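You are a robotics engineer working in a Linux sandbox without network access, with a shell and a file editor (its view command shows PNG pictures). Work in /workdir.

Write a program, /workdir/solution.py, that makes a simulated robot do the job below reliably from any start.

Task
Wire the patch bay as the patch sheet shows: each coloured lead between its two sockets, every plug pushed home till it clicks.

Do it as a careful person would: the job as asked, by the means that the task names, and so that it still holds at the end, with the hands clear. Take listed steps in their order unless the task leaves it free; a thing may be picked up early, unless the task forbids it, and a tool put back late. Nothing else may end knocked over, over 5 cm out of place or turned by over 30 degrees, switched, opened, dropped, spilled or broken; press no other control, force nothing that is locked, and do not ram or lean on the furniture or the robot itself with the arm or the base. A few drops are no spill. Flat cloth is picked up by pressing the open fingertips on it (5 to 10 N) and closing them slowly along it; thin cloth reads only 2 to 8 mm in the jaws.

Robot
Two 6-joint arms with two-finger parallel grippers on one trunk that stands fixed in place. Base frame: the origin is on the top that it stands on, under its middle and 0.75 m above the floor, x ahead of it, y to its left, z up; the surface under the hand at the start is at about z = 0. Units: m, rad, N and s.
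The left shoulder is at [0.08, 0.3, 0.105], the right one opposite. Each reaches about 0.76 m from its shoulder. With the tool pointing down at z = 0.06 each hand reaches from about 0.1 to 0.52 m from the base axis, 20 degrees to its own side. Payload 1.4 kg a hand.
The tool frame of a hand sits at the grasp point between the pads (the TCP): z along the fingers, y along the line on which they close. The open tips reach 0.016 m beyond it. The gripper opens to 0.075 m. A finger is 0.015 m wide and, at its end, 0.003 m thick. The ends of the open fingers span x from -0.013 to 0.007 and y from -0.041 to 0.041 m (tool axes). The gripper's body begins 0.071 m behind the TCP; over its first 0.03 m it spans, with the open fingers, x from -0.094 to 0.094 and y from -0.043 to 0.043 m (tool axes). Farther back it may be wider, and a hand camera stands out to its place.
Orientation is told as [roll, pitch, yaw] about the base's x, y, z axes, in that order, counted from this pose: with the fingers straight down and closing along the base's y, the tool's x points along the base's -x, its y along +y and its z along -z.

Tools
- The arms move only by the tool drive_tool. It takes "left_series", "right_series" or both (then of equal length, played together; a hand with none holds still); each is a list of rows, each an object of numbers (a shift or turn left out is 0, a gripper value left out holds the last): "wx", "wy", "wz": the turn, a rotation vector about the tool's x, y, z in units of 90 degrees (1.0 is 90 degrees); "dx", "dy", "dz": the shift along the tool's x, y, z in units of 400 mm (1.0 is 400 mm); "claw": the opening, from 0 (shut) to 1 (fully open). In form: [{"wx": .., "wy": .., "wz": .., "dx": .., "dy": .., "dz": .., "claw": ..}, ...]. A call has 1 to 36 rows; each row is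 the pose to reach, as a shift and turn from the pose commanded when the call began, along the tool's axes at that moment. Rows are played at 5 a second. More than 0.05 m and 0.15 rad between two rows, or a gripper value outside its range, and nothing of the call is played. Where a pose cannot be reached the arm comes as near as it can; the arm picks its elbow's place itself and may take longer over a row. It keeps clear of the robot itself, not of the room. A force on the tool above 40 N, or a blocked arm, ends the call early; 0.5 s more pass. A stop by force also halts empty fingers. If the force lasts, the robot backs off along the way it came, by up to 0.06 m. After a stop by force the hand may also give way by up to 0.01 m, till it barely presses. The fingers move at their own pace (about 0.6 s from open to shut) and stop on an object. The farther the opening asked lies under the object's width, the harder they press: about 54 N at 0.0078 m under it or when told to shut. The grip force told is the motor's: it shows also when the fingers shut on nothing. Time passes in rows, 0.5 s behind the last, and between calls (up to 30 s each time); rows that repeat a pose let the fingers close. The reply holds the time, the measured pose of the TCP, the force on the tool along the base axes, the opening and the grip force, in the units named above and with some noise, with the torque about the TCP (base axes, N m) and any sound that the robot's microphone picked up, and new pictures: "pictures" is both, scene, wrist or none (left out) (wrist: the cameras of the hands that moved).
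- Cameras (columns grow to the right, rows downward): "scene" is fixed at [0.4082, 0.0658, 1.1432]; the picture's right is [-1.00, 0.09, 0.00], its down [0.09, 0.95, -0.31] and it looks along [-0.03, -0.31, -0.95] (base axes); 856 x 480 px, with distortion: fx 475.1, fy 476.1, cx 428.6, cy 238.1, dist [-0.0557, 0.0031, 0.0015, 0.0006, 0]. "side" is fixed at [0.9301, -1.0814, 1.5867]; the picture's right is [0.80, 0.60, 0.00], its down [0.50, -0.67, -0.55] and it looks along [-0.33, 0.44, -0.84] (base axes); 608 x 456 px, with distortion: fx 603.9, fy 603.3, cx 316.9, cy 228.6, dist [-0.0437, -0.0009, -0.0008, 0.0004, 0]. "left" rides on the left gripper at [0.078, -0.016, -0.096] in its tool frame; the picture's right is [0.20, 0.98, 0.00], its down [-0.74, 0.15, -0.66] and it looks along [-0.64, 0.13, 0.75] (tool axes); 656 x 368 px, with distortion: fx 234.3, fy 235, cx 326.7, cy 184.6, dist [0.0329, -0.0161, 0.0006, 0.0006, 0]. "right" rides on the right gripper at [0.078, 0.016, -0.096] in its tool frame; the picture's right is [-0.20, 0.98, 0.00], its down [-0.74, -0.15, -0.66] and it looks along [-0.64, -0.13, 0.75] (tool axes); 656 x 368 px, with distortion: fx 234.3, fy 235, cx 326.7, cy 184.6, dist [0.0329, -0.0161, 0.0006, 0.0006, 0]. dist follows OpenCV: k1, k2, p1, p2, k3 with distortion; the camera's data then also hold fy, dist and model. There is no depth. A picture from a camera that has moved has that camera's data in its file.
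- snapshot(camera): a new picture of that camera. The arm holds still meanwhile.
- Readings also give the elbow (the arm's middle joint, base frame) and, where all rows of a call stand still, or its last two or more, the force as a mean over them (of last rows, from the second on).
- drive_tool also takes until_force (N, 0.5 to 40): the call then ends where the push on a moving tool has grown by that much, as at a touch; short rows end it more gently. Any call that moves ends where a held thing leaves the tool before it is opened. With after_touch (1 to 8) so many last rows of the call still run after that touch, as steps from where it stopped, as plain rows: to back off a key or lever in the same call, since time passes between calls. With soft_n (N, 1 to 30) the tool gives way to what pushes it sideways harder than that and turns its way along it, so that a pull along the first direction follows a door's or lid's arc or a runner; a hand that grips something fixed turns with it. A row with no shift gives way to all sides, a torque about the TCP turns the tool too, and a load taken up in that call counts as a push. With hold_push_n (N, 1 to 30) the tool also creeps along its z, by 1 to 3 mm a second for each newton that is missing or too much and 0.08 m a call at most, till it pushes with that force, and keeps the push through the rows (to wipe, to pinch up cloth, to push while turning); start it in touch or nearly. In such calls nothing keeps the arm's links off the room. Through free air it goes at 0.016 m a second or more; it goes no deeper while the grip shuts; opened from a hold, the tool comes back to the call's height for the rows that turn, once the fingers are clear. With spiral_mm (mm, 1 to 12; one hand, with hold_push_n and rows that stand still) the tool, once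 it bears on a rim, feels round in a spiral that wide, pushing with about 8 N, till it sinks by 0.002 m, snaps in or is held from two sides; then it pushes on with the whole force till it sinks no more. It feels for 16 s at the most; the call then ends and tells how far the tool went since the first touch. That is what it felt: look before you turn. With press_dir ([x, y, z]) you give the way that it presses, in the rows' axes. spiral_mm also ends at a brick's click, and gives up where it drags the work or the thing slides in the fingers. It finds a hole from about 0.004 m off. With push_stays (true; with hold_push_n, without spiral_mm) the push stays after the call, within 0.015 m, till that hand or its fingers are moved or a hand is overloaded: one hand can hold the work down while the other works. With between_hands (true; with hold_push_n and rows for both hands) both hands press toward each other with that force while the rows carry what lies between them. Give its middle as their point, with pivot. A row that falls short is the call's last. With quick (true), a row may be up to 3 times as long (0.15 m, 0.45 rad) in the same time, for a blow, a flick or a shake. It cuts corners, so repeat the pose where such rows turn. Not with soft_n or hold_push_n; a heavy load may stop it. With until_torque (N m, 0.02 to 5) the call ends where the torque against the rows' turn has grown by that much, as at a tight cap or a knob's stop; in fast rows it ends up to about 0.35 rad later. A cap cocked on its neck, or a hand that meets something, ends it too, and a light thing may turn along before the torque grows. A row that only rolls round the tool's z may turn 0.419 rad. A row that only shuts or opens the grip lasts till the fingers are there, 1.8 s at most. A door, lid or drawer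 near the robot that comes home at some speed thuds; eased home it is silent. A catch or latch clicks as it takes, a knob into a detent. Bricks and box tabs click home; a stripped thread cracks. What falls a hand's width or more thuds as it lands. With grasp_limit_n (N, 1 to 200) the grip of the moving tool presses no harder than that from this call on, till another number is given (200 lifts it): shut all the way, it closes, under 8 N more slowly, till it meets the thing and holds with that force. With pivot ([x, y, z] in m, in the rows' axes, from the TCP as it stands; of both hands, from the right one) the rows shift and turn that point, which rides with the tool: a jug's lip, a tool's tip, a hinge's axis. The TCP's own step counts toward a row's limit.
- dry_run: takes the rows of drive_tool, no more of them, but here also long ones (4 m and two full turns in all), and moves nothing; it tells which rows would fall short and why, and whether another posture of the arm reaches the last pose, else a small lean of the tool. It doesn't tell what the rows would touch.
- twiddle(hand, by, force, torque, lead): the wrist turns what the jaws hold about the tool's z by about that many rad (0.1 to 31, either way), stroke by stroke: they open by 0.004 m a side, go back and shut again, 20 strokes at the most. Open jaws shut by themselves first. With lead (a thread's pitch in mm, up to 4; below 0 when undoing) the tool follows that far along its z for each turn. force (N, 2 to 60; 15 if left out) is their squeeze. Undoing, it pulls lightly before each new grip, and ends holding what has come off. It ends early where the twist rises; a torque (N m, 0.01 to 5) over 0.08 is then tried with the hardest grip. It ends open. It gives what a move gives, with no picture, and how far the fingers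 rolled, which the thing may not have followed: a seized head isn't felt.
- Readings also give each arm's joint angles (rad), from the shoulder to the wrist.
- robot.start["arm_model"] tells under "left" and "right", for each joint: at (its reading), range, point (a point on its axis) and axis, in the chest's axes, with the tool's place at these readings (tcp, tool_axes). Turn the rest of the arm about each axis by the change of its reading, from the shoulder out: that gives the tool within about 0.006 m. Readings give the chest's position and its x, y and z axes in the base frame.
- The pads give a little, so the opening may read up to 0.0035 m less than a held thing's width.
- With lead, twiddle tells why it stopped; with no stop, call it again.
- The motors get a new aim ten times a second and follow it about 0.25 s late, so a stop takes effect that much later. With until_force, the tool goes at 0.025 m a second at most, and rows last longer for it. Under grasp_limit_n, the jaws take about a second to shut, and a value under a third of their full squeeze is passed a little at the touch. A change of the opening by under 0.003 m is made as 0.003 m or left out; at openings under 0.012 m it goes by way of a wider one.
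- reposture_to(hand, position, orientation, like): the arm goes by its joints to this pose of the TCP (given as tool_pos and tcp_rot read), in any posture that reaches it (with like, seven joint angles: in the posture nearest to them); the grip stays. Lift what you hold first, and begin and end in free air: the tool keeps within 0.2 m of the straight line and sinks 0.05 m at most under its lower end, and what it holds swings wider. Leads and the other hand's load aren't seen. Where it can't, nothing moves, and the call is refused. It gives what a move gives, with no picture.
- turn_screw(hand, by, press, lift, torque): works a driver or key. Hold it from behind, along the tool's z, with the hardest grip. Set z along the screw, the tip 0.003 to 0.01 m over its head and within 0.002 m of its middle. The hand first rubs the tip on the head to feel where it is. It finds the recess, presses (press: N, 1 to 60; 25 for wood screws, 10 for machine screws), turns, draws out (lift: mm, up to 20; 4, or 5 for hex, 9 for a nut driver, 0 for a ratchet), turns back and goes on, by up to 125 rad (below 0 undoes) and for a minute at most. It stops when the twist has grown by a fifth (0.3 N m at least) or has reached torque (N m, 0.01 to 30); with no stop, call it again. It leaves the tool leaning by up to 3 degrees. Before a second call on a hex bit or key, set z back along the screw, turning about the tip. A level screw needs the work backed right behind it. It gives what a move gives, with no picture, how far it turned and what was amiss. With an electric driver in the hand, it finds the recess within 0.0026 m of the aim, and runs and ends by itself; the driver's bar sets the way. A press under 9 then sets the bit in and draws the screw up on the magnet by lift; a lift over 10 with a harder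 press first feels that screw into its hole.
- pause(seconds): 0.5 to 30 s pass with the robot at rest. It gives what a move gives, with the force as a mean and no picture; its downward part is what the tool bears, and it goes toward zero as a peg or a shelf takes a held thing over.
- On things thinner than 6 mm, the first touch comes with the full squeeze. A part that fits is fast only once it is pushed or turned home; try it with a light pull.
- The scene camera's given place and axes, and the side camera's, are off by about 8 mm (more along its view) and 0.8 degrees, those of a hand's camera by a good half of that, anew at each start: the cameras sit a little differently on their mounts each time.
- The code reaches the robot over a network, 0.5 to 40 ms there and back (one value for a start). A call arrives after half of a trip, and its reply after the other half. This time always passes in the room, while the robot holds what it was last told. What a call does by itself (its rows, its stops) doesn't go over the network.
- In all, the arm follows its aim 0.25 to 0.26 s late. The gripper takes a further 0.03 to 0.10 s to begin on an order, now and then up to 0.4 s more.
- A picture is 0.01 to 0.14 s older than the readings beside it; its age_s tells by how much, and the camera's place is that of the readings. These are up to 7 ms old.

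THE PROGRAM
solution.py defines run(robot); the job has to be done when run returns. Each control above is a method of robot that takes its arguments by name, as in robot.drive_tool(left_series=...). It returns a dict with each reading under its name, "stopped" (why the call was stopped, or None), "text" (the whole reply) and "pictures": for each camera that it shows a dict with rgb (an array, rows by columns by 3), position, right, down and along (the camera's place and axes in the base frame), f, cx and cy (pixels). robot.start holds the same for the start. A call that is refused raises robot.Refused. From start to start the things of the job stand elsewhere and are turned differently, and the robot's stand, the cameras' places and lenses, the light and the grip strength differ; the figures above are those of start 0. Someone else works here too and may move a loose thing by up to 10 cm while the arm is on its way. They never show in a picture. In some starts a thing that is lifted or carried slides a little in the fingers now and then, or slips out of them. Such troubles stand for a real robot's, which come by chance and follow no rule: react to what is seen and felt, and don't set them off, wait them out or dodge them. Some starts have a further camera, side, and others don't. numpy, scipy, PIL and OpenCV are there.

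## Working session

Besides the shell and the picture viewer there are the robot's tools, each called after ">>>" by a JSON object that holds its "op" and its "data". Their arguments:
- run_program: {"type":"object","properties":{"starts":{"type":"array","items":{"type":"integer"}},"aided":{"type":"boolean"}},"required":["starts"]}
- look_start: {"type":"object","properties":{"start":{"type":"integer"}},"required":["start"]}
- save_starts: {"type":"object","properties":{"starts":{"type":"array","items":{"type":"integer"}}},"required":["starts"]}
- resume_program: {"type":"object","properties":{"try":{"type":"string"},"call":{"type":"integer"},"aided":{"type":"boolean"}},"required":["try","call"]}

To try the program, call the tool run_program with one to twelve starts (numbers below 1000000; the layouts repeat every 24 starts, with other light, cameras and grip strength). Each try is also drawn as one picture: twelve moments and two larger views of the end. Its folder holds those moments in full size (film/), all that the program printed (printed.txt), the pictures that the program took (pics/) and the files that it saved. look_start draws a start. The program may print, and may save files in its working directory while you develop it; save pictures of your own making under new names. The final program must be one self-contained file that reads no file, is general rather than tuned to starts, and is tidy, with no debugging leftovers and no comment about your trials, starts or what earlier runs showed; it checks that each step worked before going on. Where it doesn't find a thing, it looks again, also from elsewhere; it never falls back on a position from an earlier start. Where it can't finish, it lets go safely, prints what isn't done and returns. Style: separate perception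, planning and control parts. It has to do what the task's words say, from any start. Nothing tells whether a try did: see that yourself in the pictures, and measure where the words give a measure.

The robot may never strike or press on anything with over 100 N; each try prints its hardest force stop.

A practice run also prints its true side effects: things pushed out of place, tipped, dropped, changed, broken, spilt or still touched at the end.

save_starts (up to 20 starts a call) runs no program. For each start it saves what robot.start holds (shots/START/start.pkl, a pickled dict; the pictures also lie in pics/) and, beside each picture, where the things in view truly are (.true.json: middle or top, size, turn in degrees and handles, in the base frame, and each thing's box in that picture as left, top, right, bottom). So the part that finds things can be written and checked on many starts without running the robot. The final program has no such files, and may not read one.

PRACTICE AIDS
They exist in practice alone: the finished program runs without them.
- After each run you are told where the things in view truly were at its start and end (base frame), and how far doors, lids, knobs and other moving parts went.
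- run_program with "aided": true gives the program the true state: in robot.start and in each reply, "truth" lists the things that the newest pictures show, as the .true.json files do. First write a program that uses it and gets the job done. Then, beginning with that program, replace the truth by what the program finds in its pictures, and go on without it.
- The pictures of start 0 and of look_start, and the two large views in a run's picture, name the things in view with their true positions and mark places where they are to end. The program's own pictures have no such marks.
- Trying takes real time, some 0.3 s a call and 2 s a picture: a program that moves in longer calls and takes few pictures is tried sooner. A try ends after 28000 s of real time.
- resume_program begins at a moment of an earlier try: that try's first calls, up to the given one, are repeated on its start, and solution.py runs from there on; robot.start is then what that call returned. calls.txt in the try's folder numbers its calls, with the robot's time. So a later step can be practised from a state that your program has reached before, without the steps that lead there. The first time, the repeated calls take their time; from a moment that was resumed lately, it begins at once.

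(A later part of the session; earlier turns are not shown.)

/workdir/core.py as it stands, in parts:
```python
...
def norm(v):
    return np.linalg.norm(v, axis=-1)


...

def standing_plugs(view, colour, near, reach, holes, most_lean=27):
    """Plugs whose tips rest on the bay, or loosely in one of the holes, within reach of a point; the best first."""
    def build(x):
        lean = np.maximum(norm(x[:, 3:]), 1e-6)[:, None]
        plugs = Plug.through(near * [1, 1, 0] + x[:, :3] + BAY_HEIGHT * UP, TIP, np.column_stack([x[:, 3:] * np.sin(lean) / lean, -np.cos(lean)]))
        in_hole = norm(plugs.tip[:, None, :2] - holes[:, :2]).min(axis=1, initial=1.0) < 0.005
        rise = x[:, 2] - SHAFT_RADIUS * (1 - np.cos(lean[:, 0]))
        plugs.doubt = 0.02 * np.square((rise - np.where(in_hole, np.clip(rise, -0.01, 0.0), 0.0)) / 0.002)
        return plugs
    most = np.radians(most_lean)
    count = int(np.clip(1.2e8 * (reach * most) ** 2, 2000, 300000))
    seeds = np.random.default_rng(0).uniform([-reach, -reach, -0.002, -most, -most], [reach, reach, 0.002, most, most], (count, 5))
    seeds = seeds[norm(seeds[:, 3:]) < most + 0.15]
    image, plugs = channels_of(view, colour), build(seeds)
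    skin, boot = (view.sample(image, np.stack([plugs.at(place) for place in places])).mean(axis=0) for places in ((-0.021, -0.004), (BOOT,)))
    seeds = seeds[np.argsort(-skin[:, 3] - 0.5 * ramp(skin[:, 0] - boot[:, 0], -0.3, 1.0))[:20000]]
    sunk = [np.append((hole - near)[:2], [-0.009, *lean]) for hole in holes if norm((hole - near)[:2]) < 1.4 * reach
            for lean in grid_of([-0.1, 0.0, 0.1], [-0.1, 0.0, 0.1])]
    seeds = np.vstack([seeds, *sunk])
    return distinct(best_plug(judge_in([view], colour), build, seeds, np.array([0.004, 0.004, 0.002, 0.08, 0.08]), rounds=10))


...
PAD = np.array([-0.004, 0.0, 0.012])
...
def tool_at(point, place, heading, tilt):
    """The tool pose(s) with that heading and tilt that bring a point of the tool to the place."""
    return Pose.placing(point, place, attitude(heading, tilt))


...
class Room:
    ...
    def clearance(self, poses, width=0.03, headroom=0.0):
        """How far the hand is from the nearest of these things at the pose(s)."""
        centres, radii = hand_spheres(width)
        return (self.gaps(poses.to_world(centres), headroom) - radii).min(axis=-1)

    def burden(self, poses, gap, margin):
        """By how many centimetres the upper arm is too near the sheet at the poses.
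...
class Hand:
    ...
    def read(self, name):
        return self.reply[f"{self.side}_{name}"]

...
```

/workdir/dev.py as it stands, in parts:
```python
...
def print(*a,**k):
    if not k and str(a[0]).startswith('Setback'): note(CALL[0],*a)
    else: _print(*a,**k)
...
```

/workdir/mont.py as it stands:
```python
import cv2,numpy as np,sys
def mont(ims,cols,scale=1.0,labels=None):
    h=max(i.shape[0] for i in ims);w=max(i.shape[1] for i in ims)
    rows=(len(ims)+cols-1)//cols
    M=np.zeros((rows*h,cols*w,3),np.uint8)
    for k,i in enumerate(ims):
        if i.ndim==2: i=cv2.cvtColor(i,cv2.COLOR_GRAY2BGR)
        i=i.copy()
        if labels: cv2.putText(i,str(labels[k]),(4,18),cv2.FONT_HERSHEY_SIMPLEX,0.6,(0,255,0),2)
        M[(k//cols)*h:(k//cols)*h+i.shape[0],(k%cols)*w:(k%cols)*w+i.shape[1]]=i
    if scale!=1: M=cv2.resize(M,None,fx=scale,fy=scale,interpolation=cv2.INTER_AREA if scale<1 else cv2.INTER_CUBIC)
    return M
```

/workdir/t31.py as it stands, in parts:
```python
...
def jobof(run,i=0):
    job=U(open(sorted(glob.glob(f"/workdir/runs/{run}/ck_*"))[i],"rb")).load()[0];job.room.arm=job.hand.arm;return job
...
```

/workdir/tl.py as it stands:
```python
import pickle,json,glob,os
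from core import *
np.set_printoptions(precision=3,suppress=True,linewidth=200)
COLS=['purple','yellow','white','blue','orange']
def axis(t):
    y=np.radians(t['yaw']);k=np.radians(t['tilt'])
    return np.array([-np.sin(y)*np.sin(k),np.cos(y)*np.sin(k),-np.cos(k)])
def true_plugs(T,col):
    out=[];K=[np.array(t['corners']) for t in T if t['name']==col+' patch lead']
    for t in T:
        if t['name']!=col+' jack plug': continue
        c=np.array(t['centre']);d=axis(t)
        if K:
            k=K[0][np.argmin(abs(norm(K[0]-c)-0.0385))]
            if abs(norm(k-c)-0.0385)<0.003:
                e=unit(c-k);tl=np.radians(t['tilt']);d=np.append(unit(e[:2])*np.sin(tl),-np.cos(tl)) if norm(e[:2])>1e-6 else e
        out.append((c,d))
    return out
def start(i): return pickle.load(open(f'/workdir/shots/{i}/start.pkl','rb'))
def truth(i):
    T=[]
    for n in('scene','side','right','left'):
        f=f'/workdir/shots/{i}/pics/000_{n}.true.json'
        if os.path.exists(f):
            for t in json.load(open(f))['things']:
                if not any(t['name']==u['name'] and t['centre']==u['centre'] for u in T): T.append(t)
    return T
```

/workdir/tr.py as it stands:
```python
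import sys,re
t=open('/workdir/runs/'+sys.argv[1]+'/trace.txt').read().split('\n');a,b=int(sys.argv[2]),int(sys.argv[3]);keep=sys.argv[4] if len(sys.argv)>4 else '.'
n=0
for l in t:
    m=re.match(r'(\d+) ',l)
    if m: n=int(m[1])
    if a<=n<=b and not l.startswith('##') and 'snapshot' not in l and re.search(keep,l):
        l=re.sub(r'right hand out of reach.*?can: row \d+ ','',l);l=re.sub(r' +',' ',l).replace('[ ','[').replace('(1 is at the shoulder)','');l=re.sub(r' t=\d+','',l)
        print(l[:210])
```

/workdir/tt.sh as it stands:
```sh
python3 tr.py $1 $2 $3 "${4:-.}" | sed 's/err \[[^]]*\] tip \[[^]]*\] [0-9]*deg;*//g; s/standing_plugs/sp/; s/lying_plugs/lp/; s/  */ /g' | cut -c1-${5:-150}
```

View /workdir/v/a.png

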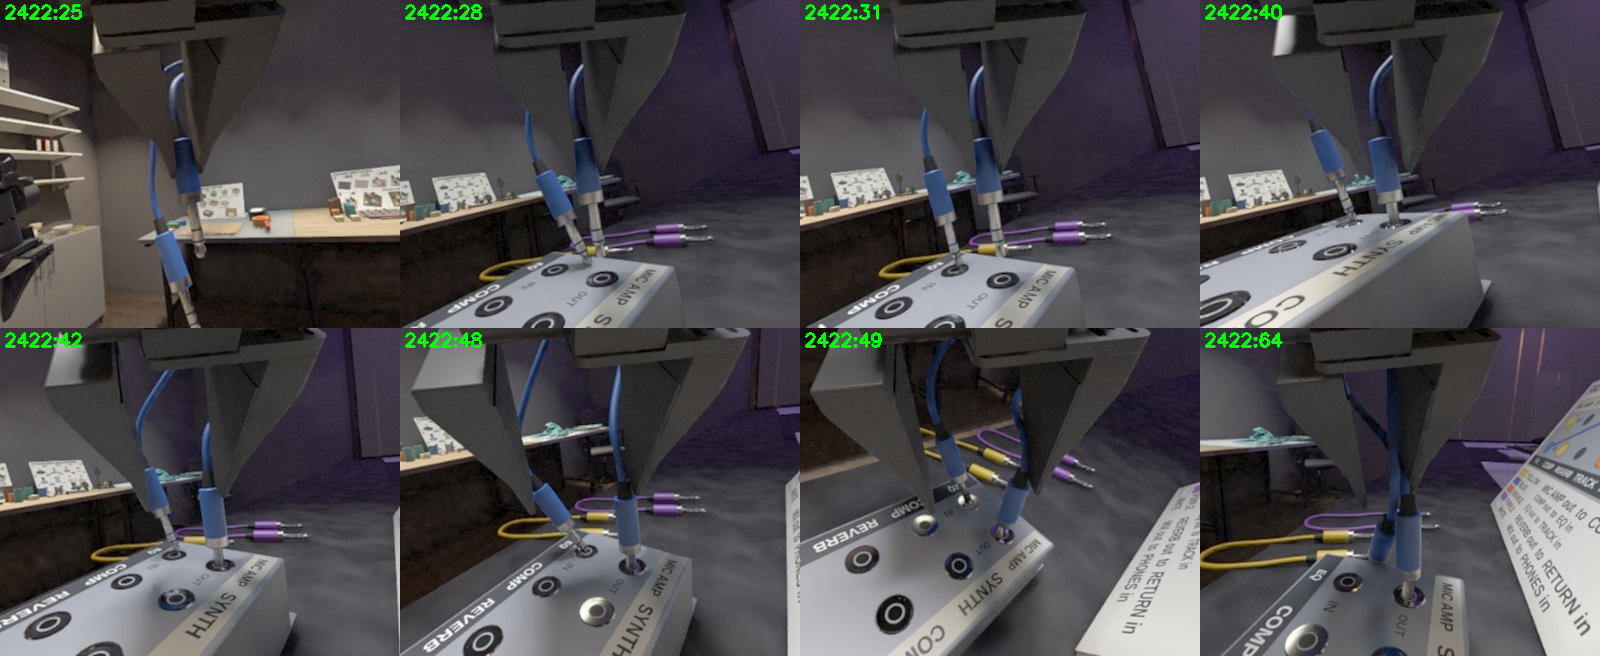

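```bash
cd /workdir && cat t31.py | head -30; cat zp.py; cat t45.py; cat > t50.py <<'E'
from t31 import *
job=jobof('043_start2422')
room=job.room
for pl in ([0.271,-0.398],[0.315,-0.398],[0.315,-0.355],[0.271,-0.31],[0.315,-0.27],[0.271,-0.226],[0.315,-0.18]):
    hs=np.arange(-120,41,10.)
    P=tool_at(PAD,np.array(pl+[0.1]),hs,53.0)
    print(pl,' '.join(f'{h:.0f}:{c*1000:.0f}/{b:.1f}' for h,c,b in zip(hs,room.clearance(P),room.burden(P,-1,0.03))))
E
python3 t50.py
```

```text
from zp import *
import glob,core
class U(pickle.Unpickler):
    def persistent_load(s,k): return None if k in('robot','reply') else getattr(core,k[1:])
def jobof(run,i=0):
    job=U(open(sorted(glob.glob(f"/workdir/runs/{run}/ck_*"))[i],"rb")).load()[0];job.room.arm=job.hand.arm;return job
if __name__=='__main__':
  for run in ('030_start0',):
    job=jobof(run);F=job.fitter;room=job.room;arm=job.hand.arm
    for n,taken in ((0,[1,2]),(1,[2]),(2,[1,3]),(3,[4]),(4,[3]),(5,[4]),(6,[0]),(7,[0,1]),(9,[2]),(10,[3]),(11,[4])):
        h=best_heading(room,room.holes[n],taken);t=55 if n<6 else 45;p=tool_at(PAD,room.holes[n]+0.032*UP,h,t);o=room.holes[n]*[1,1,0]
        place=o-0.036*ahead(h);z=p.to_world(CORNER)[2]
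        P=[stance_near(arm,room,CORNER,place+zz*UP,h,s) for zz,s in ((z+0.004,t),(z+0.03,min(t,50)),(0.275,42))]+[stance_near(arm,room,PAD,o-0.01*ahead(h)+0.23*UP,h,30.0),stance_near(arm,room,PAD,o-0.036*ahead(h)+0.22*UP,h,40.0)]
        print(n,h,*['%.0f/%.0f c%.0f t%.0f|'%(*stance_of(q),(q.to_world(CORNER)-o)@ahead(h)*1e3,(q.to_world(FINGERTIP)-o)@ahead(h)*1e3) for q in P],arm.reaches(tool_at(FINGERTIP,o+0.14*UP,h,15.),0.03),'%.0f'%(room.clearance(tool_at(FINGERTIP,o+0.09*UP,h,15.))*1e3))
import sys,pickle
from tl import *
from mont import mont
def load(d):
    L={}
    with open(f'/workdir/runs/{d}/log.pkl','rb') as f:
        while True:
            try: r=pickle.load(f)
            except EOFError: break
            L[r['call']]=r
    return L
def pic(r,cam='right'):
    p=dict(r['pictures'][cam]);p['rgb']=cv2.imdecode(p['rgb'],1);return p
def armof(L,k,arm0=None):
    arm=arm0 or Arm(L[0],'right');arm.offsets,arm.mount,arm.shift=L[k]['cal'];return arm
def wview(L,k,arm=None):
    arm=armof(L,k,arm);r=L[k];v=View(pic(r));v.told=v.pose;v.angles=np.array(r['right_joint angles'])[JOINTS]
    v.pose=arm.true_camera(v.angles,v.told);v.tool=v.reckoned=arm.correction(v.angles)@Pose(r['right_tool_pos'],Rotation.from_euler('xyz',r['right_tcp_rot']).as_matrix()@FINGERS_DOWN);return v
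def draw(v,P,im,s=1):
    for p in P:
        eye=v.pose.p-p.middle;n=unit(np.cross(p.axis,eye))
        for a,b,r in ((SHOULDER,SHAFT,BARREL_RADIUS),(SHAFT,TIP,SHAFT_RADIUS)):
            q=v.project(np.array([p.at(a)+r*n,p.at(b)+r*n,p.at(b)-r*n,p.at(a)-r*n]));cv2.polylines(im,[np.round(((q+0.5)*s-0.5)*16).astype(np.int32)],True,(0,255,0),1,cv2.LINE_AA,4)
import glob,re,numpy as np
rows=[]
for d in sorted(glob.glob('runs/03[4-9]*')):
    try: T=open(d+'/trace.txt').read().split('\n')
    except: continue
    free=None;seen=None
    for l in T:
        m=re.match(r'\s+< land \(P\(.*?\), P\(\[(.*?)\] \[(.*?)\] ([\d.]+)',l)
        if m: free=[np.array(x.split(),float) for x in m.groups()[:2]];seen=None
        m=re.match(r'\s+< find_standing P\(\[(.*?)\] \[(.*?)\] ([\d.]+)',l)
        if m and free is not None: seen=np.array(m[2].split(),float)
        if free is not None and (l.startswith('   < take_free') or (l.startswith('   < take_upright None'))):
            a=np.array([.72,-.69,0]);b=np.array([.69,.72,0]);f=lambda x:(round(np.degrees(np.arctan2(-x@a,-x[2]))),round(np.degrees(np.arcsin(x@b))))
            rows.append((d[6:].replace('start',''),f(free[1]),f(seen) if seen is not None else None,'None' not in l));free=None
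print(len(rows),sum(r[3] for r in rows))
print([r for r in rows if not r[3]])
print([r[1:3] for r in rows if r[3] and r[2] and np.hypot(*r[2])>17])
[0.271, -0.398] -120:29/inf -110:26/inf -100:26/0.0 -90:26/0.0 -80:26/0.0 -70:27/0.0 -60:33/0.0 -50:37/0.0 -40:21/0.0 -30:4/0.0 -20:-3/0.0 -10:1/0.0 0:-17/0.0 10:-39/0.0 20:-34/0.0 30:-26/0.0 40:-14/0.0
[0.315, -0.398] -120:44/inf -110:40/inf -100:29/0.0 -90:26/0.0 -80:26/0.0 -70:26/0.0 -60:26/0.0 -50:27/0.0 -40:33/0.0 -30:42/0.0 -20:39/0.0 -10:21/0.0 0:2/0.0 10:-1/0.0 20:4/0.0 30:12/0.0 40:24/0.0
[0.315, -0.355] -120:44/inf -110:39/inf -100:29/inf -90:26/0.0 -80:26/0.0 -70:26/0.0 -60:26/0.0 -50:27/0.0 -40:33/0.0 -30:42/0.0 -20:35/0.0 -10:26/0.0 0:27/0.0 10:12/0.0 20:2/0.0 30:10/0.0 40:22/0.0
[0.271, -0.31] -120:29/inf -110:26/inf -100:26/inf -90:26/inf -80:26/inf -70:27/0.0 -60:34/0.0 -50:44/0.0 -40:38/0.0 -30:21/0.0 -20:7/0.0 -10:-12/0.0 0:-24/0.0 10:-22/0.0 20:-7/0.0 30:-4/0.0 40:-18/0.0
[0.315, -0.27] -120:44/inf -110:42/inf -100:35/inf -90:36/inf -80:36/inf -70:34/inf -60:30/0.0 -50:28/0.0 -40:33/0.0 -30:43/0.0 -20:43/0.0 -10:43/0.0 0:29/0.0 10:21/0.0 20:24/0.0 30:35/0.0 40:36/0.0
[0.271, -0.226] -120:44/inf -110:44/inf -100:44/inf -90:44/inf -80:44/inf -70:44/inf -60:44/inf -50:44/0.0 -40:44/0.0 -30:44/0.0 -20:43/0.2 -10:35/0.1 0:21/0.0 10:2/0.0 20:-10/0.0 30:-11/0.0 40:0/0.0
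[0.315, -0.18] -120:44/inf -110:44/inf -100:44/inf -90:44/inf -80:44/inf -70:44/inf -60:44/inf -50:44/0.0 -40:44/0.0 -30:44/0.0 -20:44/0.0 -10:44/0.0 0:44/0.0 10:43/0.0 20:43/0.0 30:43/0.0 40:43/0.0
```

```bash
cd /workdir && sh tt.sh 043_start2419 11 54 . 170 | grep -v "^ *lp \|< align\|push_in" | head -90
```

```text
11 p=[307 14 151] 45/20/-0 e=[1 -2 1] w=75.0 
CHECKPOINT 0 call 11
13 take.find_lead p=[163 16 104] 75/1/-0 e=[-0 1 -1] w=75.0 
14 take.find_lead p=[163 16 104] 75/1/-0 e=[-0 1 -1] w=75.0 
 < find_lead ((P([141.2 -14.3 7.2] [-0.99 0.14 0. ] 1.00), P([142.6 21.1 7.2] [-0.99 0.12 0. ] 0.98)), )
 grasp G([156 -16 7] -0.015 0.0 -8/-34)
15 take.pinch p=[157 -15 68] -8/-34/0 e=[1 1 1] w=28.4 
16 take.pinch p=[157 -15 31] -8/-34/0 e=[1 2 1] w=28.4 
 grasp G([158 -18 7] -0.015 0.0 -11/-34)
17 take.pinch p=[157 -18 7] -10/-34/0 e=[1 0 2] w=28.4 
18 take.pinch p=[157 -18 7] -10/-34/0 e=[0 0 2] w=12.8 
 < pinch P([7.9 0.0 20.1] [0.83 0. 0.56] 0.00)
19 stand_up.drag p=[233 15 17] -10/-34/-0 e=[-3 -0 8] w=12.7 
 < drag True
20 stand_up.swivel p=[234 16 17] -10/-34/-0 e=[-2 1 8] w=17.8 
21 stand_up.swivel p=[233 16 17] -10/-34/0 e=[-1 2 7] w=17.8 
22 stand_up.swivel p=[231 16 16] -10/-35/1 e=[0 2 11] w=17.8 
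23 stand_up.swivel p=[231 16 16] -10/-35/1 e=[0 2 11] w=12.8 
 < swivel P([8.9 -0.0 21.1] [0.82 0. 0.57] 0.00)
24 take.stand_up p=[257 46 82] -20/54/-0 e=[-1 -1 -2] w=12.8 
 held th=59 [12.7 0.4 19.2] 0.94 tip [250.4 48.4 25.8] lean 4.7 n 0 fix [0.0 0.0 0.0] T:[255 47 65]/7 [209 46 8]/81
 < stand_up P([12.7 0.4 19.2] [0.86 0.01 0.51] 0.94)
25 bring.take p=[254 49 388] 40/58/-0 e=[0 -1 -3] w=12.8 
 hanging 1 T:[251 51 369]/4 [262 88 237]/14 [109 25 117]
 < take (P([12.7 0.4 19.2] [0.86 0.01 0.51] 0.94), 1)
26 set_in.land p=[277 -387 390] -43/59/-1 e=[-2 -0 -2] w=12.7 
27 set_in.land p=[278 -385 136] -44/59/-0 e=[-2 1 -0] w=12.7 
28 set_in.land p=[272 -399 114] -44/59/-0 e=[-1 0 0] w=12.7 
 held th=61 [12.9 0.6 20.1] 1.06 tip [270.0 -397.4 57.7] lean 1.8 n 2 fix [0.5 -0.6 1.0] T:[271 -398 97]/3 [342 -403 80]/26
 sp blue [345 -404 79]/24 1.16 [331 -395 80]/29 1.01 T:[271 -398 97]/3 [342 -403 80]/26
 < find_standing P([345.1 -404.4 79.3] [-0.24 0.33 -0.91] 1.16)
29 set_in.land p=[268 -402 198] -44/60/-0 e=[-1 0 -4] w=12.7 
30 set_in.land p=[268 -401 136] -44/60/0 e=[-1 1 -1] w=12.7 
31 set_in.land p=[271 -397 114] -44/61/-0 e=[-1 1 0] w=12.7 
 held th=62 [12.6 0.8 20.0] 1.03 tip [270.1 -396.0 59.4] lean 1.5 n 2 fix [0.2 -1.0 1.9] T:[270 -397 98]/2 [341 -400 81]/22
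 sp blue [344 -402 81]/17 1.17 [330 -393 81]/27 1.00 T:[270 -397 98]/2 [341 -400 81]/22
 < find_standing P([343.9 -401.8 80.6] [-0.17 0.24 -0.96] 1.17)
 < land (P([12.6 0.8 20.0] [0.88 -0. 0.47] 1.03), P([343.9 -401.8 80.6] [-0.17 0.24 -0.96] 1.17))
32 seat.align p=[270 -396 110] -44/62/-0 e=[-1 2 0] w=12.7 
 held th=63 [12.9 0.5 19.8] 1.07 tip [269.8 -396.1 53.9] lean 1.0 n 2 fix [0.5 -1.5 1.1] T:[270 -396 93]/1 [340 -400 81]/22
33 seat.align p=[272 -397 105] -44/62/-0 e=[-1 1 -0] w=12.7 
 held th=63 [12.7 0.5 19.9] 1.05 tip [271.9 -396.1 50.2] lean 0.9 n 2 fix [0.8 -0.2 2.4] T:[272 -397 89]/0 [341 -401 81]/24
34 seat.align p=[272 -398 103] -44/62/-0 e=[-0 1 -0] w=12.7 
 held th=63 [12.8 0.5 19.9] 1.05 tip [271.2 -396.7 47.8] lean 1.1 n 2 fix [0.7 -0.2 1.5] T:[271 -397 86]/1 [341 -401 81]/24
38 set_in.seat p=[271 -397 82] -44/62/0 e=[0 0 1] w=12.7 
39 set_in.seat p=[271 -398 82] -44/62/0 e=[0 0 1] w=24.7 
 seated_plug blue [271 -396 64]/1 0.99 T:[272 -398 67]/1 [326 -300 54]/80
 < seat P([271.3 -396.2 63.8] [-0. -0.01 -1. ] 0.99)
40 set_in.back_off p=[251 -378 89] -44/56/-0 e=[0 -0 -1] w=24.7 
41 take_free.take_upright p=[293 -394 87] -41/34/-8 e=[-32 -8 -10] w=41.2 
 sp blue [326 -369 77]/34 0.42 [343 -381 78]/32 0.32 T:[272 -397 67]/3 [327 -300 53]/82
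 sp blue [326 -320 60]/70 0.76 T:[272 -397 67]/3 [327 -300 53]/82
 < find_standing None
 < take_upright None
42 take_free.take_upright p=[306 -386 94] -43/22/-4 e=[-12 -7 -5] w=58.5 
 sp blue [367 -420 73]/44 0.56 [382 -424 72]/46 0.54 T:[272 -396 67]/3 [327 -300 53]/82
 sp blue [335 -320 54]/80 0.80 [395 -438 63]/64 0.67 T:[272 -396 67]/3 [327 -300 53]/82
 < find_standing P([335.1 -320.5 54.3] [0.48 -0.86 -0.17] 0.80)
43 take_free.take_upright p=[300 -385 107] -33/56/-30 e=[0 0 0] w=58.3 stopped in row 7 (right hand): the force on the tool passed its limit at 46 N (the readings are fro
 sp blue [377 -394 79]/29 0.51 [361 -385 80]/27 0.40 T:[272 -397 67]/2 [288 -272 53]/82
 sp blue [271 -391 75]/36 0.73 [277 -410 67]/59 0.65 T:[272 -397 67]/2 [288 -272 53]/82
 < find_standing None
 < take_upright None
44 unplug.take_upright p=[261 -370 81] -50/50/8 e=[10 7 -3] w=31.4 
 seated_plug blue [272 -396 67]/1 1.07 T:[272 -397 67]/1 [293 -313 54]/80
45 unplug.take_upright p=[277 -391 68] -48/48/5 e=[3 7 -8] w=31.4 
46 unplug.take_upright p=[276 -397 72] -49/48/6 e=[4 8 -11] w=31.4 
47 unplug.take_upright p=[273 -400 72] -48/49/5 e=[1 6 -12] w=12.8 
 < take_upright P([4.7 -0.0 14.0] [0.75 -0. 0.66] 0.00)
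48 unplug.draw_out p=[272 -398 73] -49/44/5 e=[-1 2 -31] w=12.9 
49 unplug.draw_out p=[271 -401 74] -50/44/5 e=[-22 7 -59] w=12.9 
50 unplug.draw_out p=[271 -402 75] -50/44/6 e=[-39 13 -91] w=12.9 
51 let_go p=[314 -415 165] -69/57/28 e=[5 1 -6] w=31.9 
52 let_go.back_off p=[294 -396 168] -69/57/27 e=[5 -1 -11] w=31.9 
53 let_go.leave p=[286 -394 221] -47/27/5 e=[3 -5 -9] w=31.9 
54 p=[286 -394 221] -47/27/5 e=[3 -5 -9] w=31.9 
CHECKPOINT 1 call 54
```

```bash
cd /workdir && cat > t51.py <<'E'
import glob,re,sys,numpy as np
def ah(h): h=np.radians(h);return np.array([np.cos(h),np.sin(h),0])
rows=[]
for d in sorted(sum([glob.glob(f'runs/{p}*') for p in sys.argv[1:]],[])):
    try: T=open(d+'/trace.txt').read().split('\n')
    except: continue
    h=0;cur=None
    for l in T:
        m=re.match(r'(\d+) (\S*) t=\S+ p=\[.*?\] (-?\d+)/(-?\d+)/\S+ e=\[(.*?)\]',l)
        if m: h=int(m[3]);call=m[1];tag=m[2];e=np.array(m[5].split(),float)
        if m and cur and tag=='take_free.take_upright': cur['e']=max(cur.get('e',0),np.linalg.norm(e))
        if l.startswith('     hanging'):
            P=re.findall(r'\[([-\d ]+)\]/(\d+)',l)
            if len(P)==2:
                P=sorted([(np.array(a.split(),float),int(b)) for a,b in P],key=lambda x:-x[0][2]);v=P[1][0]-P[0][0]
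                cur=dict(run=d[6:].replace('start','')+':'+call,side=l.split()[1],hang=(round(v@ah(h)),round(v@ah(h+90)),round(v[2]),P[1][1]),land=[],ok='');rows.append(cur)
            else: cur=None
        if cur and 'held th' in l: 
            m=re.search(r'tip \[(.*?)\]',l);tip=np.array(m[1].split(),float)
        m=re.match(r'\s+< find_standing P\(\[(.*?)\] \[(.*?)\] ([\d.]+)',l)
        if m and cur and tag=='set_in.land':
            c=np.array(m[1].split(),float);a=np.array(m[2].split(),float);v=c+38.5*a-tip
            cur['land'].append((round(v@ah(h)),round(v@ah(h+90)),round(np.degrees(np.arcsin(-a@ah(h)))),round(np.degrees(np.arcsin(-a@ah(h+90))))))
        if cur and l.startswith('   < find_standing None') and tag=='set_in.land': cur['land'].append(None)
        if cur and l.startswith('   < take_free'): cur['ok']+='T'
        if cur and l.startswith('   < take_upright None'): cur['ok']+='n'
if __name__=='__main__':
    H=np.array([r['hang'] for r in rows]);print(len(rows),np.percentile(H*np.where(H[:,1:2]<0,[1,-1,1,1],1),[2,10,50,90,98],axis=0))
    print('e',np.percentile([r['e'] for r in rows if 'e' in r and r['ok']=='T'],[50,75,90,95,100]))
    for r in rows:
        if len(r['land'])>1 or r['ok']!='T' or r.get('e',0)>14 or abs(r['hang'][0])>18 or r['hang'][2]<-75: print(r['run'],r['side'],r['hang'],r['land'],r['ok'],round(r.get('e',0)))
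E
python3 t51.py 036 037 038 039 04
```

```text
Traceback (most recent call last):
  File "/workdir/t51.py", line 19, in <module>
    m=re.search(r'tip \[(.*?)\]',l);tip=np.array(m[1].split(),float)
                                                 ~^^^
TypeError: 'NoneType' object is not subscriptable
```

```bash
cd /workdir && sed -i "s/m=re.search(r'tip \\\\\[(.\*?)\\\\\]',l);tip=np.array(m\[1\].split(),float)/m=re.search(r'tip \\\\[(.*?)\\\\]',l);tip=np.array(m[1].split(),float) if m else tip/" t51.py && python3 t51.py 036 037 038 039 04
```

```text
136 [[ -13.    17.1 -124.3    3. ]
 [   0.5   27.5 -103.     7. ]
 [  12.5   51.   -94.    10. ]
 [  24.5   58.   -68.    17. ]
 [  33.6   61.3  -52.4   37. ]]
e [2.23606798 2.82842712 3.31662479 3.52914109 7.87400787]
37_14:25 1 (22, 59, -114, 7) [(28, 60, 6, 2), (30, 52, 5, 8)] n 0
37_14:105 1 (17, 45, -93, 12) [(16, 59, -1, 4)]  0
37_14:170 1 (8, 48, -93, 12) [(12, 61, -1, 5)]  0
37_14:223 1 (25, 50, -101, 11) [(11, 58, 1, 7)]  0
37_14:284 1 (2, 50, -88, 10) [(9, 53, -6, 8)]  0
37_5:25 1 (4, 61, -96, 7) [(-3, 56, -2, 2)]  0
37_5:79 1 (35, 33, -66, 14) [(26, 38, 0, 5)]  0
37_5:137 1 (24, 58, -93, 7) [(1, 41, 6, 17), (16, 69, 0, 1)]  0
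37_5:197 1 (13, 60, -112, 3) [(6, 63, -1, 0)]  0
37_5:265 1 (13, 51, -90, 11) [(3, 57, 1, 8)]  0
39_25:20 1 (12, 52, -96, 9) [(9, 57, 4, 6)] T 3
39_25:71 1 (17, 43, -89, 13) [(10, 61, 1, 3)] T 1
39_25:123 1 (12, 56, -95, 9) [(2, 53, -1, 6)] T 2
39_25:178 1 (23, 71, -108, 4) [(6, 68, 1, -3), (14, 71, -1, -4)] nn 4
39_25:246 0 (33, -18, -53, 36) [None, (11, 9, 10, -41)]  0
39_25:299 0 (29, -21, -59, 36) [(5, 3, 12, -38), None, None]  0
39_25:334 0 (10, -25, -51, 37) [(7, 0, 4, -35), (-2, 2, 15, -39), (1, -52, 11, -20), (6, 1, 11, -39)] n 3
39_25:388 0 (9, -28, -58, 37) [(8, 7, 2, -49), (6, 7, -15, -44), (-29, 18, -35, 34), (7, 12, 12, -51)]  0
39_25:423 0 (30, -23, -66, 37) [(40, 13, 9, -55), (-6, 62, -56, -19), None, None]  0
39_25:459 0 (23, -27, -67, 36) [(38, 13, 17, -63), (-10, 2, 32, -41), (-7, 9, 12, -39), (-15, 80, -44, -37)]  0
39_25:486 0 (24, -22, -74, 40) [(2, 2, 6, -46), (5, -53, 9, -27), (4, -53, 11, -28), (11, 5, 29, -53)]  0
39_25:520 0 (1, 18, -55, 8) [(-14, 72, -49, -33), None, None]  0
39_25:625 1 (8, 50, -92, 10) [(12, 51, -4, 11)] Tnn 2
39_26:44 -1 (13, -55, -90, 8) [(8, -55, 1, -7)] T 2
39_26:114 1 (19, 41, -91, 14) [(10, 58, 3, 6)] T 3
39_26:163 1 (9, 54, -113, 6) [(7, 56, 0, 4)] T 2
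39_26:218 1 (9, 51, -98, 11) [(15, 47, -6, 16), (6, 63, 0, 2)] T 1
39_26:277 1 (18, 54, -92, 9) [(11, 60, 4, 6)] Tnnn 1
39_27:24 1 (18, 57, -98, 8) [(12, 54, 5, 6)] T 2
39_27:76 1 (17, 48, -92, 12) [(7, 59, 3, 5)] T 2
39_27:129 1 (7, 55, -94, 9) [(3, 61, 2, 6)] T 2
39_27:183 1 (8, 52, -98, 10) [(2, 57, -4, 7)] T 2
39_27:235 1 (19, 50, -94, 10) [(10, 52, 1, 10)] T 2
39_28:24 -1 (6, -60, -95, 9) [(7, -60, -3, -8)] T 1
39_28:96 1 (16, 54, -92, 9) [(7, 61, 4, 6)] T 3
39_28:173 1 (9, 57, -100, 10) [(4, 63, 2, 10)] T 1
39_28:237 1 (7, 47, -88, 10) [(-6, 57, 3, 2)] T 3
39_28:303 1 (14, 43, -95, 13) [(18, 58, 3, 6)] Tnnn 2
39_30:25 1 (13, 57, -94, 7) [(9, 56, 0, 3)] T 2
39_30:75 1 (13, 42, -89, 13) [(6, 55, 2, 6)] T 2
39_30:135 1 (9, 50, -98, 12) [(8, 58, 1, 9)] T 2
39_30:187 1 (7, 55, -99, 9) [(1, 57, -2, 8)] T 2
39_30:256 1 (18, 40, -93, 13) [(18, 56, 5, 2)] T 3
39_31:27 1 (3, 60, -93, 7) [(-2, 58, -1, 1)] T 2
39_31:79 1 (16, 50, -96, 9) [(6, 58, 1, 4), (11, 53, 2, 7)] nT 5
39_31:153 1 (6, 52, -94, 10) [(6, 44, 2, 15), (1, 56, -1, 2), (7, 50, 1, 13)] nT 5
39_31:233 1 (30, 26, -69, 34) [(-1, 39, 57, 0), (66, 45, 23, -4), None, (20, 41, 60, 2)] n 59
39_31:335 1 (-13, 40, -93, 18) [(-17, 45, -11, 26), (-22, 69, -8, 6), (-6, 41, -15, 24)] n 6
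39_31:383 1 (27, 15, -54, 35) [(-8, 43, 54, -6), (43, 19, 25, -6), (-31, 15, -28, 39), None]  0
39_31:413 1 (-13, 35, -97, 25) [(43, 30, -59, 14), (-48, 53, -9, 13), (-2, -23, -13, 64)] n 5
39_31:465 0 (-18, 26, -89, 35) [(50, 96, 38, -1), (-11, 110, 41, 9), (48, 84, 40, -7), None] n 80
39_31:545 0 (-33, 40, -4, 4) [(3, -55, 29, 13), (-13, -42, 35, 6), (-16, -39, 34, 4)] nn 104
39_33:20 1 (11, 58, -96, 8) [(11, 54, 1, 7)] T 2
39_33:75 1 (19, 49, -95, 11) [(13, 59, 3, 4)] T 2
39_33:133 1 (2, 54, -94, 10) [(13, 39, -7, 18), (0, 57, -3, 1)] T 2
39_33:191 1 (5, 56, -97, 10) [(13, 58, -2, 6)] T 2
39_33:243 1 (3, 55, -91, 9) [(9, 53, -6, 9)] T 1
39_35:25 1 (-1, 49, -80, 11) [(-11, 48, 4, 6)] T 2
39_35:74 1 (10, 51, -88, 10) [(11, 52, -1, 9)] T 2
39_35:130 1 (-2, 65, -96, 6) [(9, 56, -1, 9)] T 1
39_35:180 1 (15, 53, -101, 11) [(10, 55, -1, 9)] T 2
39_35:234 1 (13, 55, -91, 8) [(2, 44, -2, 14), (1, 57, -1, 1)] T 2
39_40:25 1 (16, 42, -98, 13) [(8, 54, 6, 7)] T 1
39_40:75 1 (6, 43, -89, 13) [(1, 31, 0, 22), (0, 79, 2, -4)] T 3
39_40:130 1 (9, 54, -95, 10) [(12, 57, 5, 7)] T 3
39_40:181 1 (15, 55, -100, 10) [(1, 51, 3, 11)] T 2
39_40:234 1 (4, 52, -91, 9) [(5, 56, 2, 2)] T 2
39_41:20 1 (8, 52, -95, 9) [(-4, 25, 4, 23), (4, 80, 0, -1)] T 2
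39_41:78 1 (11, 54, -93, 10) [(3, 43, 1, 14), (2, 75, 1, -1)] T 2
39_41:141 1 (6, 55, -94, 10) [(6, 58, 1, 8)] T 2
39_41:188 1 (13, 53, -100, 10) [(4, 59, 1, 7)] T 1
39_41:242 1 (2, 52, -86, 9) [(7, 56, -2, 6)] T 1
39_43:25 1 (18, 18, -124, 19) [(42, 51, 15, -9), (38, 50, 16, -6), (28, 54, 31, -11)] nn 46
39_43:141 1 (25, 45, -130, 10) [(19, 56, 24, 0), (19, 54, 29, 1), (14, 53, 35, 0), None] n 37
39_43:183 -1 (4, -55, -111, 10) [(4, -55, -3, -10)] T 3
39_43:256 1 (7, 50, -91, 11) [(0, 57, -2, 1)] T 4
39_43:324 -1 (5, -52, -96, 10) [(4, -56, -4, -9)] T 3
39_43:381 1 (2, 52, -84, 10) [(-2, 58, -7, -2), (4, 38, -3, 7)] nT 4
39_43:458 1 (21, 49, -78, 13) [(12, 51, 0, 6)] Tn 2
39_47:22 1 (18, 48, -96, 10) [(12, 56, 1, 6)] T 2
39_47:79 1 (12, 50, -90, 10) [(2, 46, -1, 13)] T 2
39_47:131 1 (14, 54, -96, 10) [(13, 55, 4, 8)] T 2
39_47:179 1 (17, 45, -96, 13) [(-17, 68, 16, 3), (20, 60, -4, 6)] T 2
39_47:237 1 (15, 53, -91, 8) [(5, 45, 6, 9)] TT 1
42_25:179 1 (21, 59, -115, 1) [(10, 55, 2, 1)] n 2
43_2401:26 1 (27, 54, -105, 8) [(18, 57, 3, 4)] T 2
43_2401:75 1 (3, 45, -91, 13) [(10, 75, 0, -2)] T 4
43_2401:129 1 (10, 55, -93, 10) [(0, 61, -4, 0)] T 3
43_2401:182 1 (15, 52, -125, 3) [(10, 55, -1, 1)] T 2
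43_2401:240 1 (-3, 47, -90, 12) [(7, 34, -2, 20), (3, 86, 4, -9), (7, 63, 4, 5)] nnT 3
43_2405:20 1 (8, 48, -95, 12) [(13, 68, 2, 2), (15, 65, 2, 12)] nnT 10
43_2405:94 1 (20, 36, -56, 15) [(11, 41, 1, 5)] T 1
43_2405:152 -1 (-1, -43, -90, 14) [(4, -57, -3, 0)] T 3
43_2405:214 -1 (25, -33, -62, 15) [(20, -39, -8, 2)] T 3
43_2405:268 1 (-5, 58, -93, 9) [(9, 56, 1, 9)] T 2
43_2407:25 1 (2, 55, -94, 8) [(-6, 55, 1, 10)] T 2
43_2407:76 1 (7, 54, -87, 8) [(-1, 50, -1, 7)] nT 2
43_2407:129 1 (8, 59, -92, 8) [(2, 57, -1, 8)] T 3
43_2407:625 1 (21, 54, -94, 9) [(7, 55, -1, 8)] Tnnnnnn 3
43_2408:25 1 (23, 47, -99, 11) [(15, 57, 6, 6)] T 2
43_2408:76 1 (23, 42, -96, 13) [(15, 56, 6, 5)] T 3
43_2408:127 1 (-11, 53, -91, 11) [(5, 58, -2, 7)] T 2
43_2408:180 0 (15, -46, -101, 11) [(5, -57, 2, -5)] T 2
43_2408:234 -1 (16, -54, -97, 10) [(6, -39, 8, -13), (28, -63, -8, -4)] T 2
43_2410:20 1 (7, 59, -97, 8) [(3, 59, 0, 2)] T 3
43_2410:73 1 (8, 45, -90, 13) [(7, 56, 2, 7)] T 2
43_2410:131 1 (-1, 51, -91, 11) [(3, 56, 1, 9)] T 2
43_2410:189 0 (16, -49, -101, 9) [(7, -47, 0, -13)] T 3
43_2410:253 1 (0, 44, -88, 13) [(7, 44, -4, 15), (1, 64, 3, 4)] T 2
43_2412:27 1 (17, 59, -98, 7) [(5, 48, 4, 12)] T 3
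43_2412:76 1 (6, 48, -88, 11) [(3, 58, -4, 2)] T 3
43_2412:131 1 (11, 50, -99, 12) [(11, 57, -3, 9)] T 1
43_2412:186 1 (11, 52, -96, 10) [(4, 50, 0, 12)] T 2
43_2412:243 1 (15, 56, -91, 9) [(3, 48, 0, 11)] nT 4
43_2413:25 1 (30, 47, -106, 10) [(13, 64, 3, 4), (11, 54, 10, 10), (18, 59, 3, 8)] nnT 3
43_2413:104 1 (19, 53, -89, 10) [(9, 64, -2, 2)] T 3
43_2413:160 1 (0, 61, -98, 8) [(3, 47, -1, 14), (1, 57, -2, 1)] T 2
43_2413:216 1 (18, 46, -102, 12) [(14, 55, 0, 10)] T 1
43_2413:268 1 (-11, 55, -93, 9) [(-5, 61, -2, 6)] T 2
43_2414:26 1 (36, 62, -100, 3) [(13, 54, 8, 7)] T 3
43_2414:76 1 (14, 57, -91, 9) [(4, 58, 2, 6)] T 5
43_2414:136 -1 (7, -35, -94, 13) [(7, -49, 1, -2)] T 8
43_2414:197 1 (20, 44, -104, 12) [(13, 59, 6, 6)] T 5
43_2414:253 1 (1, 48, -83, 9) [(8, 52, -1, 5)] T 2
43_2415:25 1 (22, 58, -96, 8) [(13, 61, 4, 4)] T 2
43_2415:73 1 (16, 52, -94, 10) [(10, 56, 3, 7)] T 2
43_2415:124 1 (9, 58, -107, 6) [(7, 58, 0, 6)] T 2
43_2415:186 0 (11, -15, -37, 16) [(7, -21, -2, -10)] nT 7
43_2415:271 1 (21, 54, -95, 9) [(13, 55, 1, 8)] T 2
43_2419:25 1 (32, 21, -132, 14) [(43, 50, 24, -4), (46, 49, 17, -3)] nnnnnnnn 34
43_2421:25 1 (12, 49, -95, 10) [(-5, 48, 8, 11)] T 2
43_2421:72 1 (17, 48, -91, 11) [(11, 59, 7, 5)] T 3
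43_2421:121 1 (10, 46, -94, 13) [(8, 60, 3, 6)] T 3
43_2421:177 1 (22, 54, -101, 10) [(7, 39, 2, 18), (13, 73, -1, 0)] T 1
43_2421:232 1 (14, 53, -94, 9) [(14, 58, 2, 6)] T 2
43_2422:25 1 (36, 10, -58, 18) [(24, 5, 10, 18), (35, 24, 2, 8)] nT 67
```

```bash
cd /workdir && for a in 2401 2405 2407 2412 2413 2415; do echo == $a; grep -B9 -A0 "< take_upright None" runs/043_start$a/trace.txt | grep -v "^ *< \|seated_plug\|^--" | sed 's/err \[[^]]*\] tip \[[^]]*\] [0-9]*deg;*//g; s/standing_plugs/sp/; s/ t=[0-9]*//; s/take_free.take_upright/tu/; s/  */ /g' | cut -c1-130 | head -14; done
```

```text
== 2401
260 set_in.back_off p=[255 -212 90] -42/55/-0 e=[0 -1 -0] w=24.6 
261 tu p=[306 -157 103] -44/48/0 e=[-0 -1 1] w=40.5 
 sp purple [331 -181 79]/27 0.59 [290 -137 75]/34 0.56 T:[271 -226 66]/1 [291 -137 30]/41
 sp purple [261 -183 78]/28 0.81 [271 -223 77]/36 0.76 T:[271 -226 66]/1 [291 -137 30]/41
262 tu p=[240 -157 97] -40/47/-1 e=[-0 0 1] w=40.5 
 sp purple [330 -172 76]/38 0.61 [302 -153 76]/33 0.55 T:[271 -226 66]/1 [291 -137 30]/41
 sp purple [423 -232 53]/83 0.78 [406 -222 52]/83 0.76 T:[271 -226 66]/1 [291 -137 30]/41
263 tu p=[300 -150 103] -44/33/0 e=[1 -1 1] w=58.6 
 sp purple [382 -231 75]/41 0.71 [325 -175 82]/16 0.64 T:[271 -226 66]/1 [291 -137 30]/41
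 sp purple [264 -197 81]/13 0.80 [420 -273 57]/75 0.78 T:[271 -226 66]/1 [291 -137 30]/41
== 2405
32 set_in.seat p=[272 -400 81] -44/59/0 e=[2 -0 3] w=12.5 
33 set_in.seat p=[272 -399 79] -44/59/-0 e=[2 0 1] w=24.4 
34 set_in.back_off p=[250 -381 84] -43/56/-1 e=[-0 -1 -2] w=24.4 
35 tu p=[302 -340 98] -43/49/-2 e=[-5 -3 -5] w=40.4 
 sp blue [302 -348 73]/13 0.17 [289 -332 80]/26 0.17 T:[271 -397 65]/1 [361 -269 95]/11
 sp blue [268 -393 76]/37 0.68 [261 -372 76]/33 0.61 T:[271 -397 65]/1 [361 -269 95]/11
36 tu p=[291 -332 98] -44/34/-2 e=[-8 -2 -5] w=58.2 
 sp blue [286 -347 78]/33 0.17 [296 -339 73]/28 0.16 T:[271 -397 65]/1 [383 -275 88]/14
 sp blue [287 -412 66]/60 0.51 [406 -290 70]/51 0.47 T:[271 -397 65]/1 [383 -275 88]/14
== 2407
87 set_in.seat p=[271 -358 81] -45/56/0 e=[0 -1 2] w=12.7 
88 set_in.seat p=[271 -358 81] -44/56/0 e=[-0 -1 2] w=24.7 
89 set_in.back_off p=[251 -339 86] -44/56/-1 e=[-0 -2 -2] w=24.7 
90 tu p=[292 -297 104] -44/54/-0 e=[0 -1 1] w=40.8 
 sp yellow [309 -318 84]/8 0.57 T:[271 -355 66]/1 [309 -316 83]/5
 sp yellow [268 -350 76]/35 0.76 [261 -332 75]/37 0.74 T:[271 -355 66]/1 [309 -316 83]/5
684 unplug.take_upright p=[248 -295 85] -40/52/0 e=[-1 1 -1] w=31.4 
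685 unplug.take_upright p=[249 -294 73] -40/52/-0 e=[-1 1 -1] w=31.4 
686 unplug.take_upright p=[275 -316 72] -40/52/-0 e=[0 0 0] w=31.4 
687 unplug.take_upright p=[275 -315 72] -40/52/-0 e=[0 1 0] w=0.0 
688 unplug.take_upright p=[275 -315 72] -40/52/-0 e=[1 1 0] w=31.9 
689 take_upright.back_off p=[252 -298 77] -39/52/-1 e=[-1 -0 -2] w=31.9 
690 unplug.take_upright p=[241 -290 85] -40/37/-0 e=[-1 -0 -2] w=31.9 
691 unplug.take_upright p=[276 -317 76] -40/52/0 e=[-0 1 -0] w=31.9 
== 2412
256 set_in.back_off p=[255 -207 88] -43/57/-0 e=[1 -1 -0] w=24.7 
257 tu p=[292 -165 101] -44/53/-0 e=[-1 -1 -1] w=40.7 
 sp purple [313 -183 82]/16 1.10 T:[271 -225 66]/1 [312 -183 82]/17
258 tu p=[316 -181 94] -40/53/-6 e=[-1 2 -0] w=40.7 
259 tu p=[316 -182 94] -39/53/-6 e=[-2 1 -1] w=0.0 
260 tu p=[316 -183 94] -39/54/-6 e=[-1 -0 -1] w=40.0 
261 take_upright.back_off p=[297 -164 102] -39/54/-6 e=[-0 -1 -1] w=40.0 
== 2413
37 set_in.seat p=[270 -397 81] -44/60/-1 e=[1 -1 1] w=12.9 
38 set_in.seat p=[271 -396 81] -44/61/-1 e=[1 0 1] w=24.6 
39 set_in.back_off p=[249 -377 85] -44/54/-1 e=[-0 -0 -2] w=24.6 
40 tu p=[307 -341 100] -44/48/-1 e=[-1 -2 -2] w=40.6 
 sp blue [361 -356 80]/23 0.51 [319 -328 79]/29 0.33 T:[271 -397 66]/0 [266 -303 61]/65
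 sp blue [262 -367 77]/30 0.73 [269 -393 77]/36 0.68 T:[271 -397 66]/0 [266 -303 61]/65
41 tu p=[301 -332 102] -44/34/-0 e=[0 1 -1] w=58.9 
 sp blue [282 -396 70]/52 0.49 [335 -313 76]/39 0.39 T:[271 -397 66]/1 [282 -261 63]/64
 sp blue [273 -401 66]/60 0.70 [266 -371 72]/47 0.70 T:[271 -397 66]/1 [282 -261 63]/64
== 2415
199 set_in.back_off p=[290 -211 88] -43/56/-1 e=[-0 -2 1] w=24.8 
200 tu p=[270 -228 104] -45/54/0 e=[2 1 1] w=40.7 
 sp white [288 -253 81]/20 1.22 T:[289 -253 81]/21 [309 -226 64]/1
201 tu p=[288 -260 93] -54/50/12 e=[1 -0 1] w=40.7 
202 tu p=[288 -259 94] -54/50/13 e=[1 1 1] w=0.0 
203 tu p=[287 -260 92] -54/50/12 e=[0 -0 0] w=40.0 
204 take_upright.back_off p=[266 -241 99] -54/50/12 e=[-1 -1 -2] w=40.0 
```

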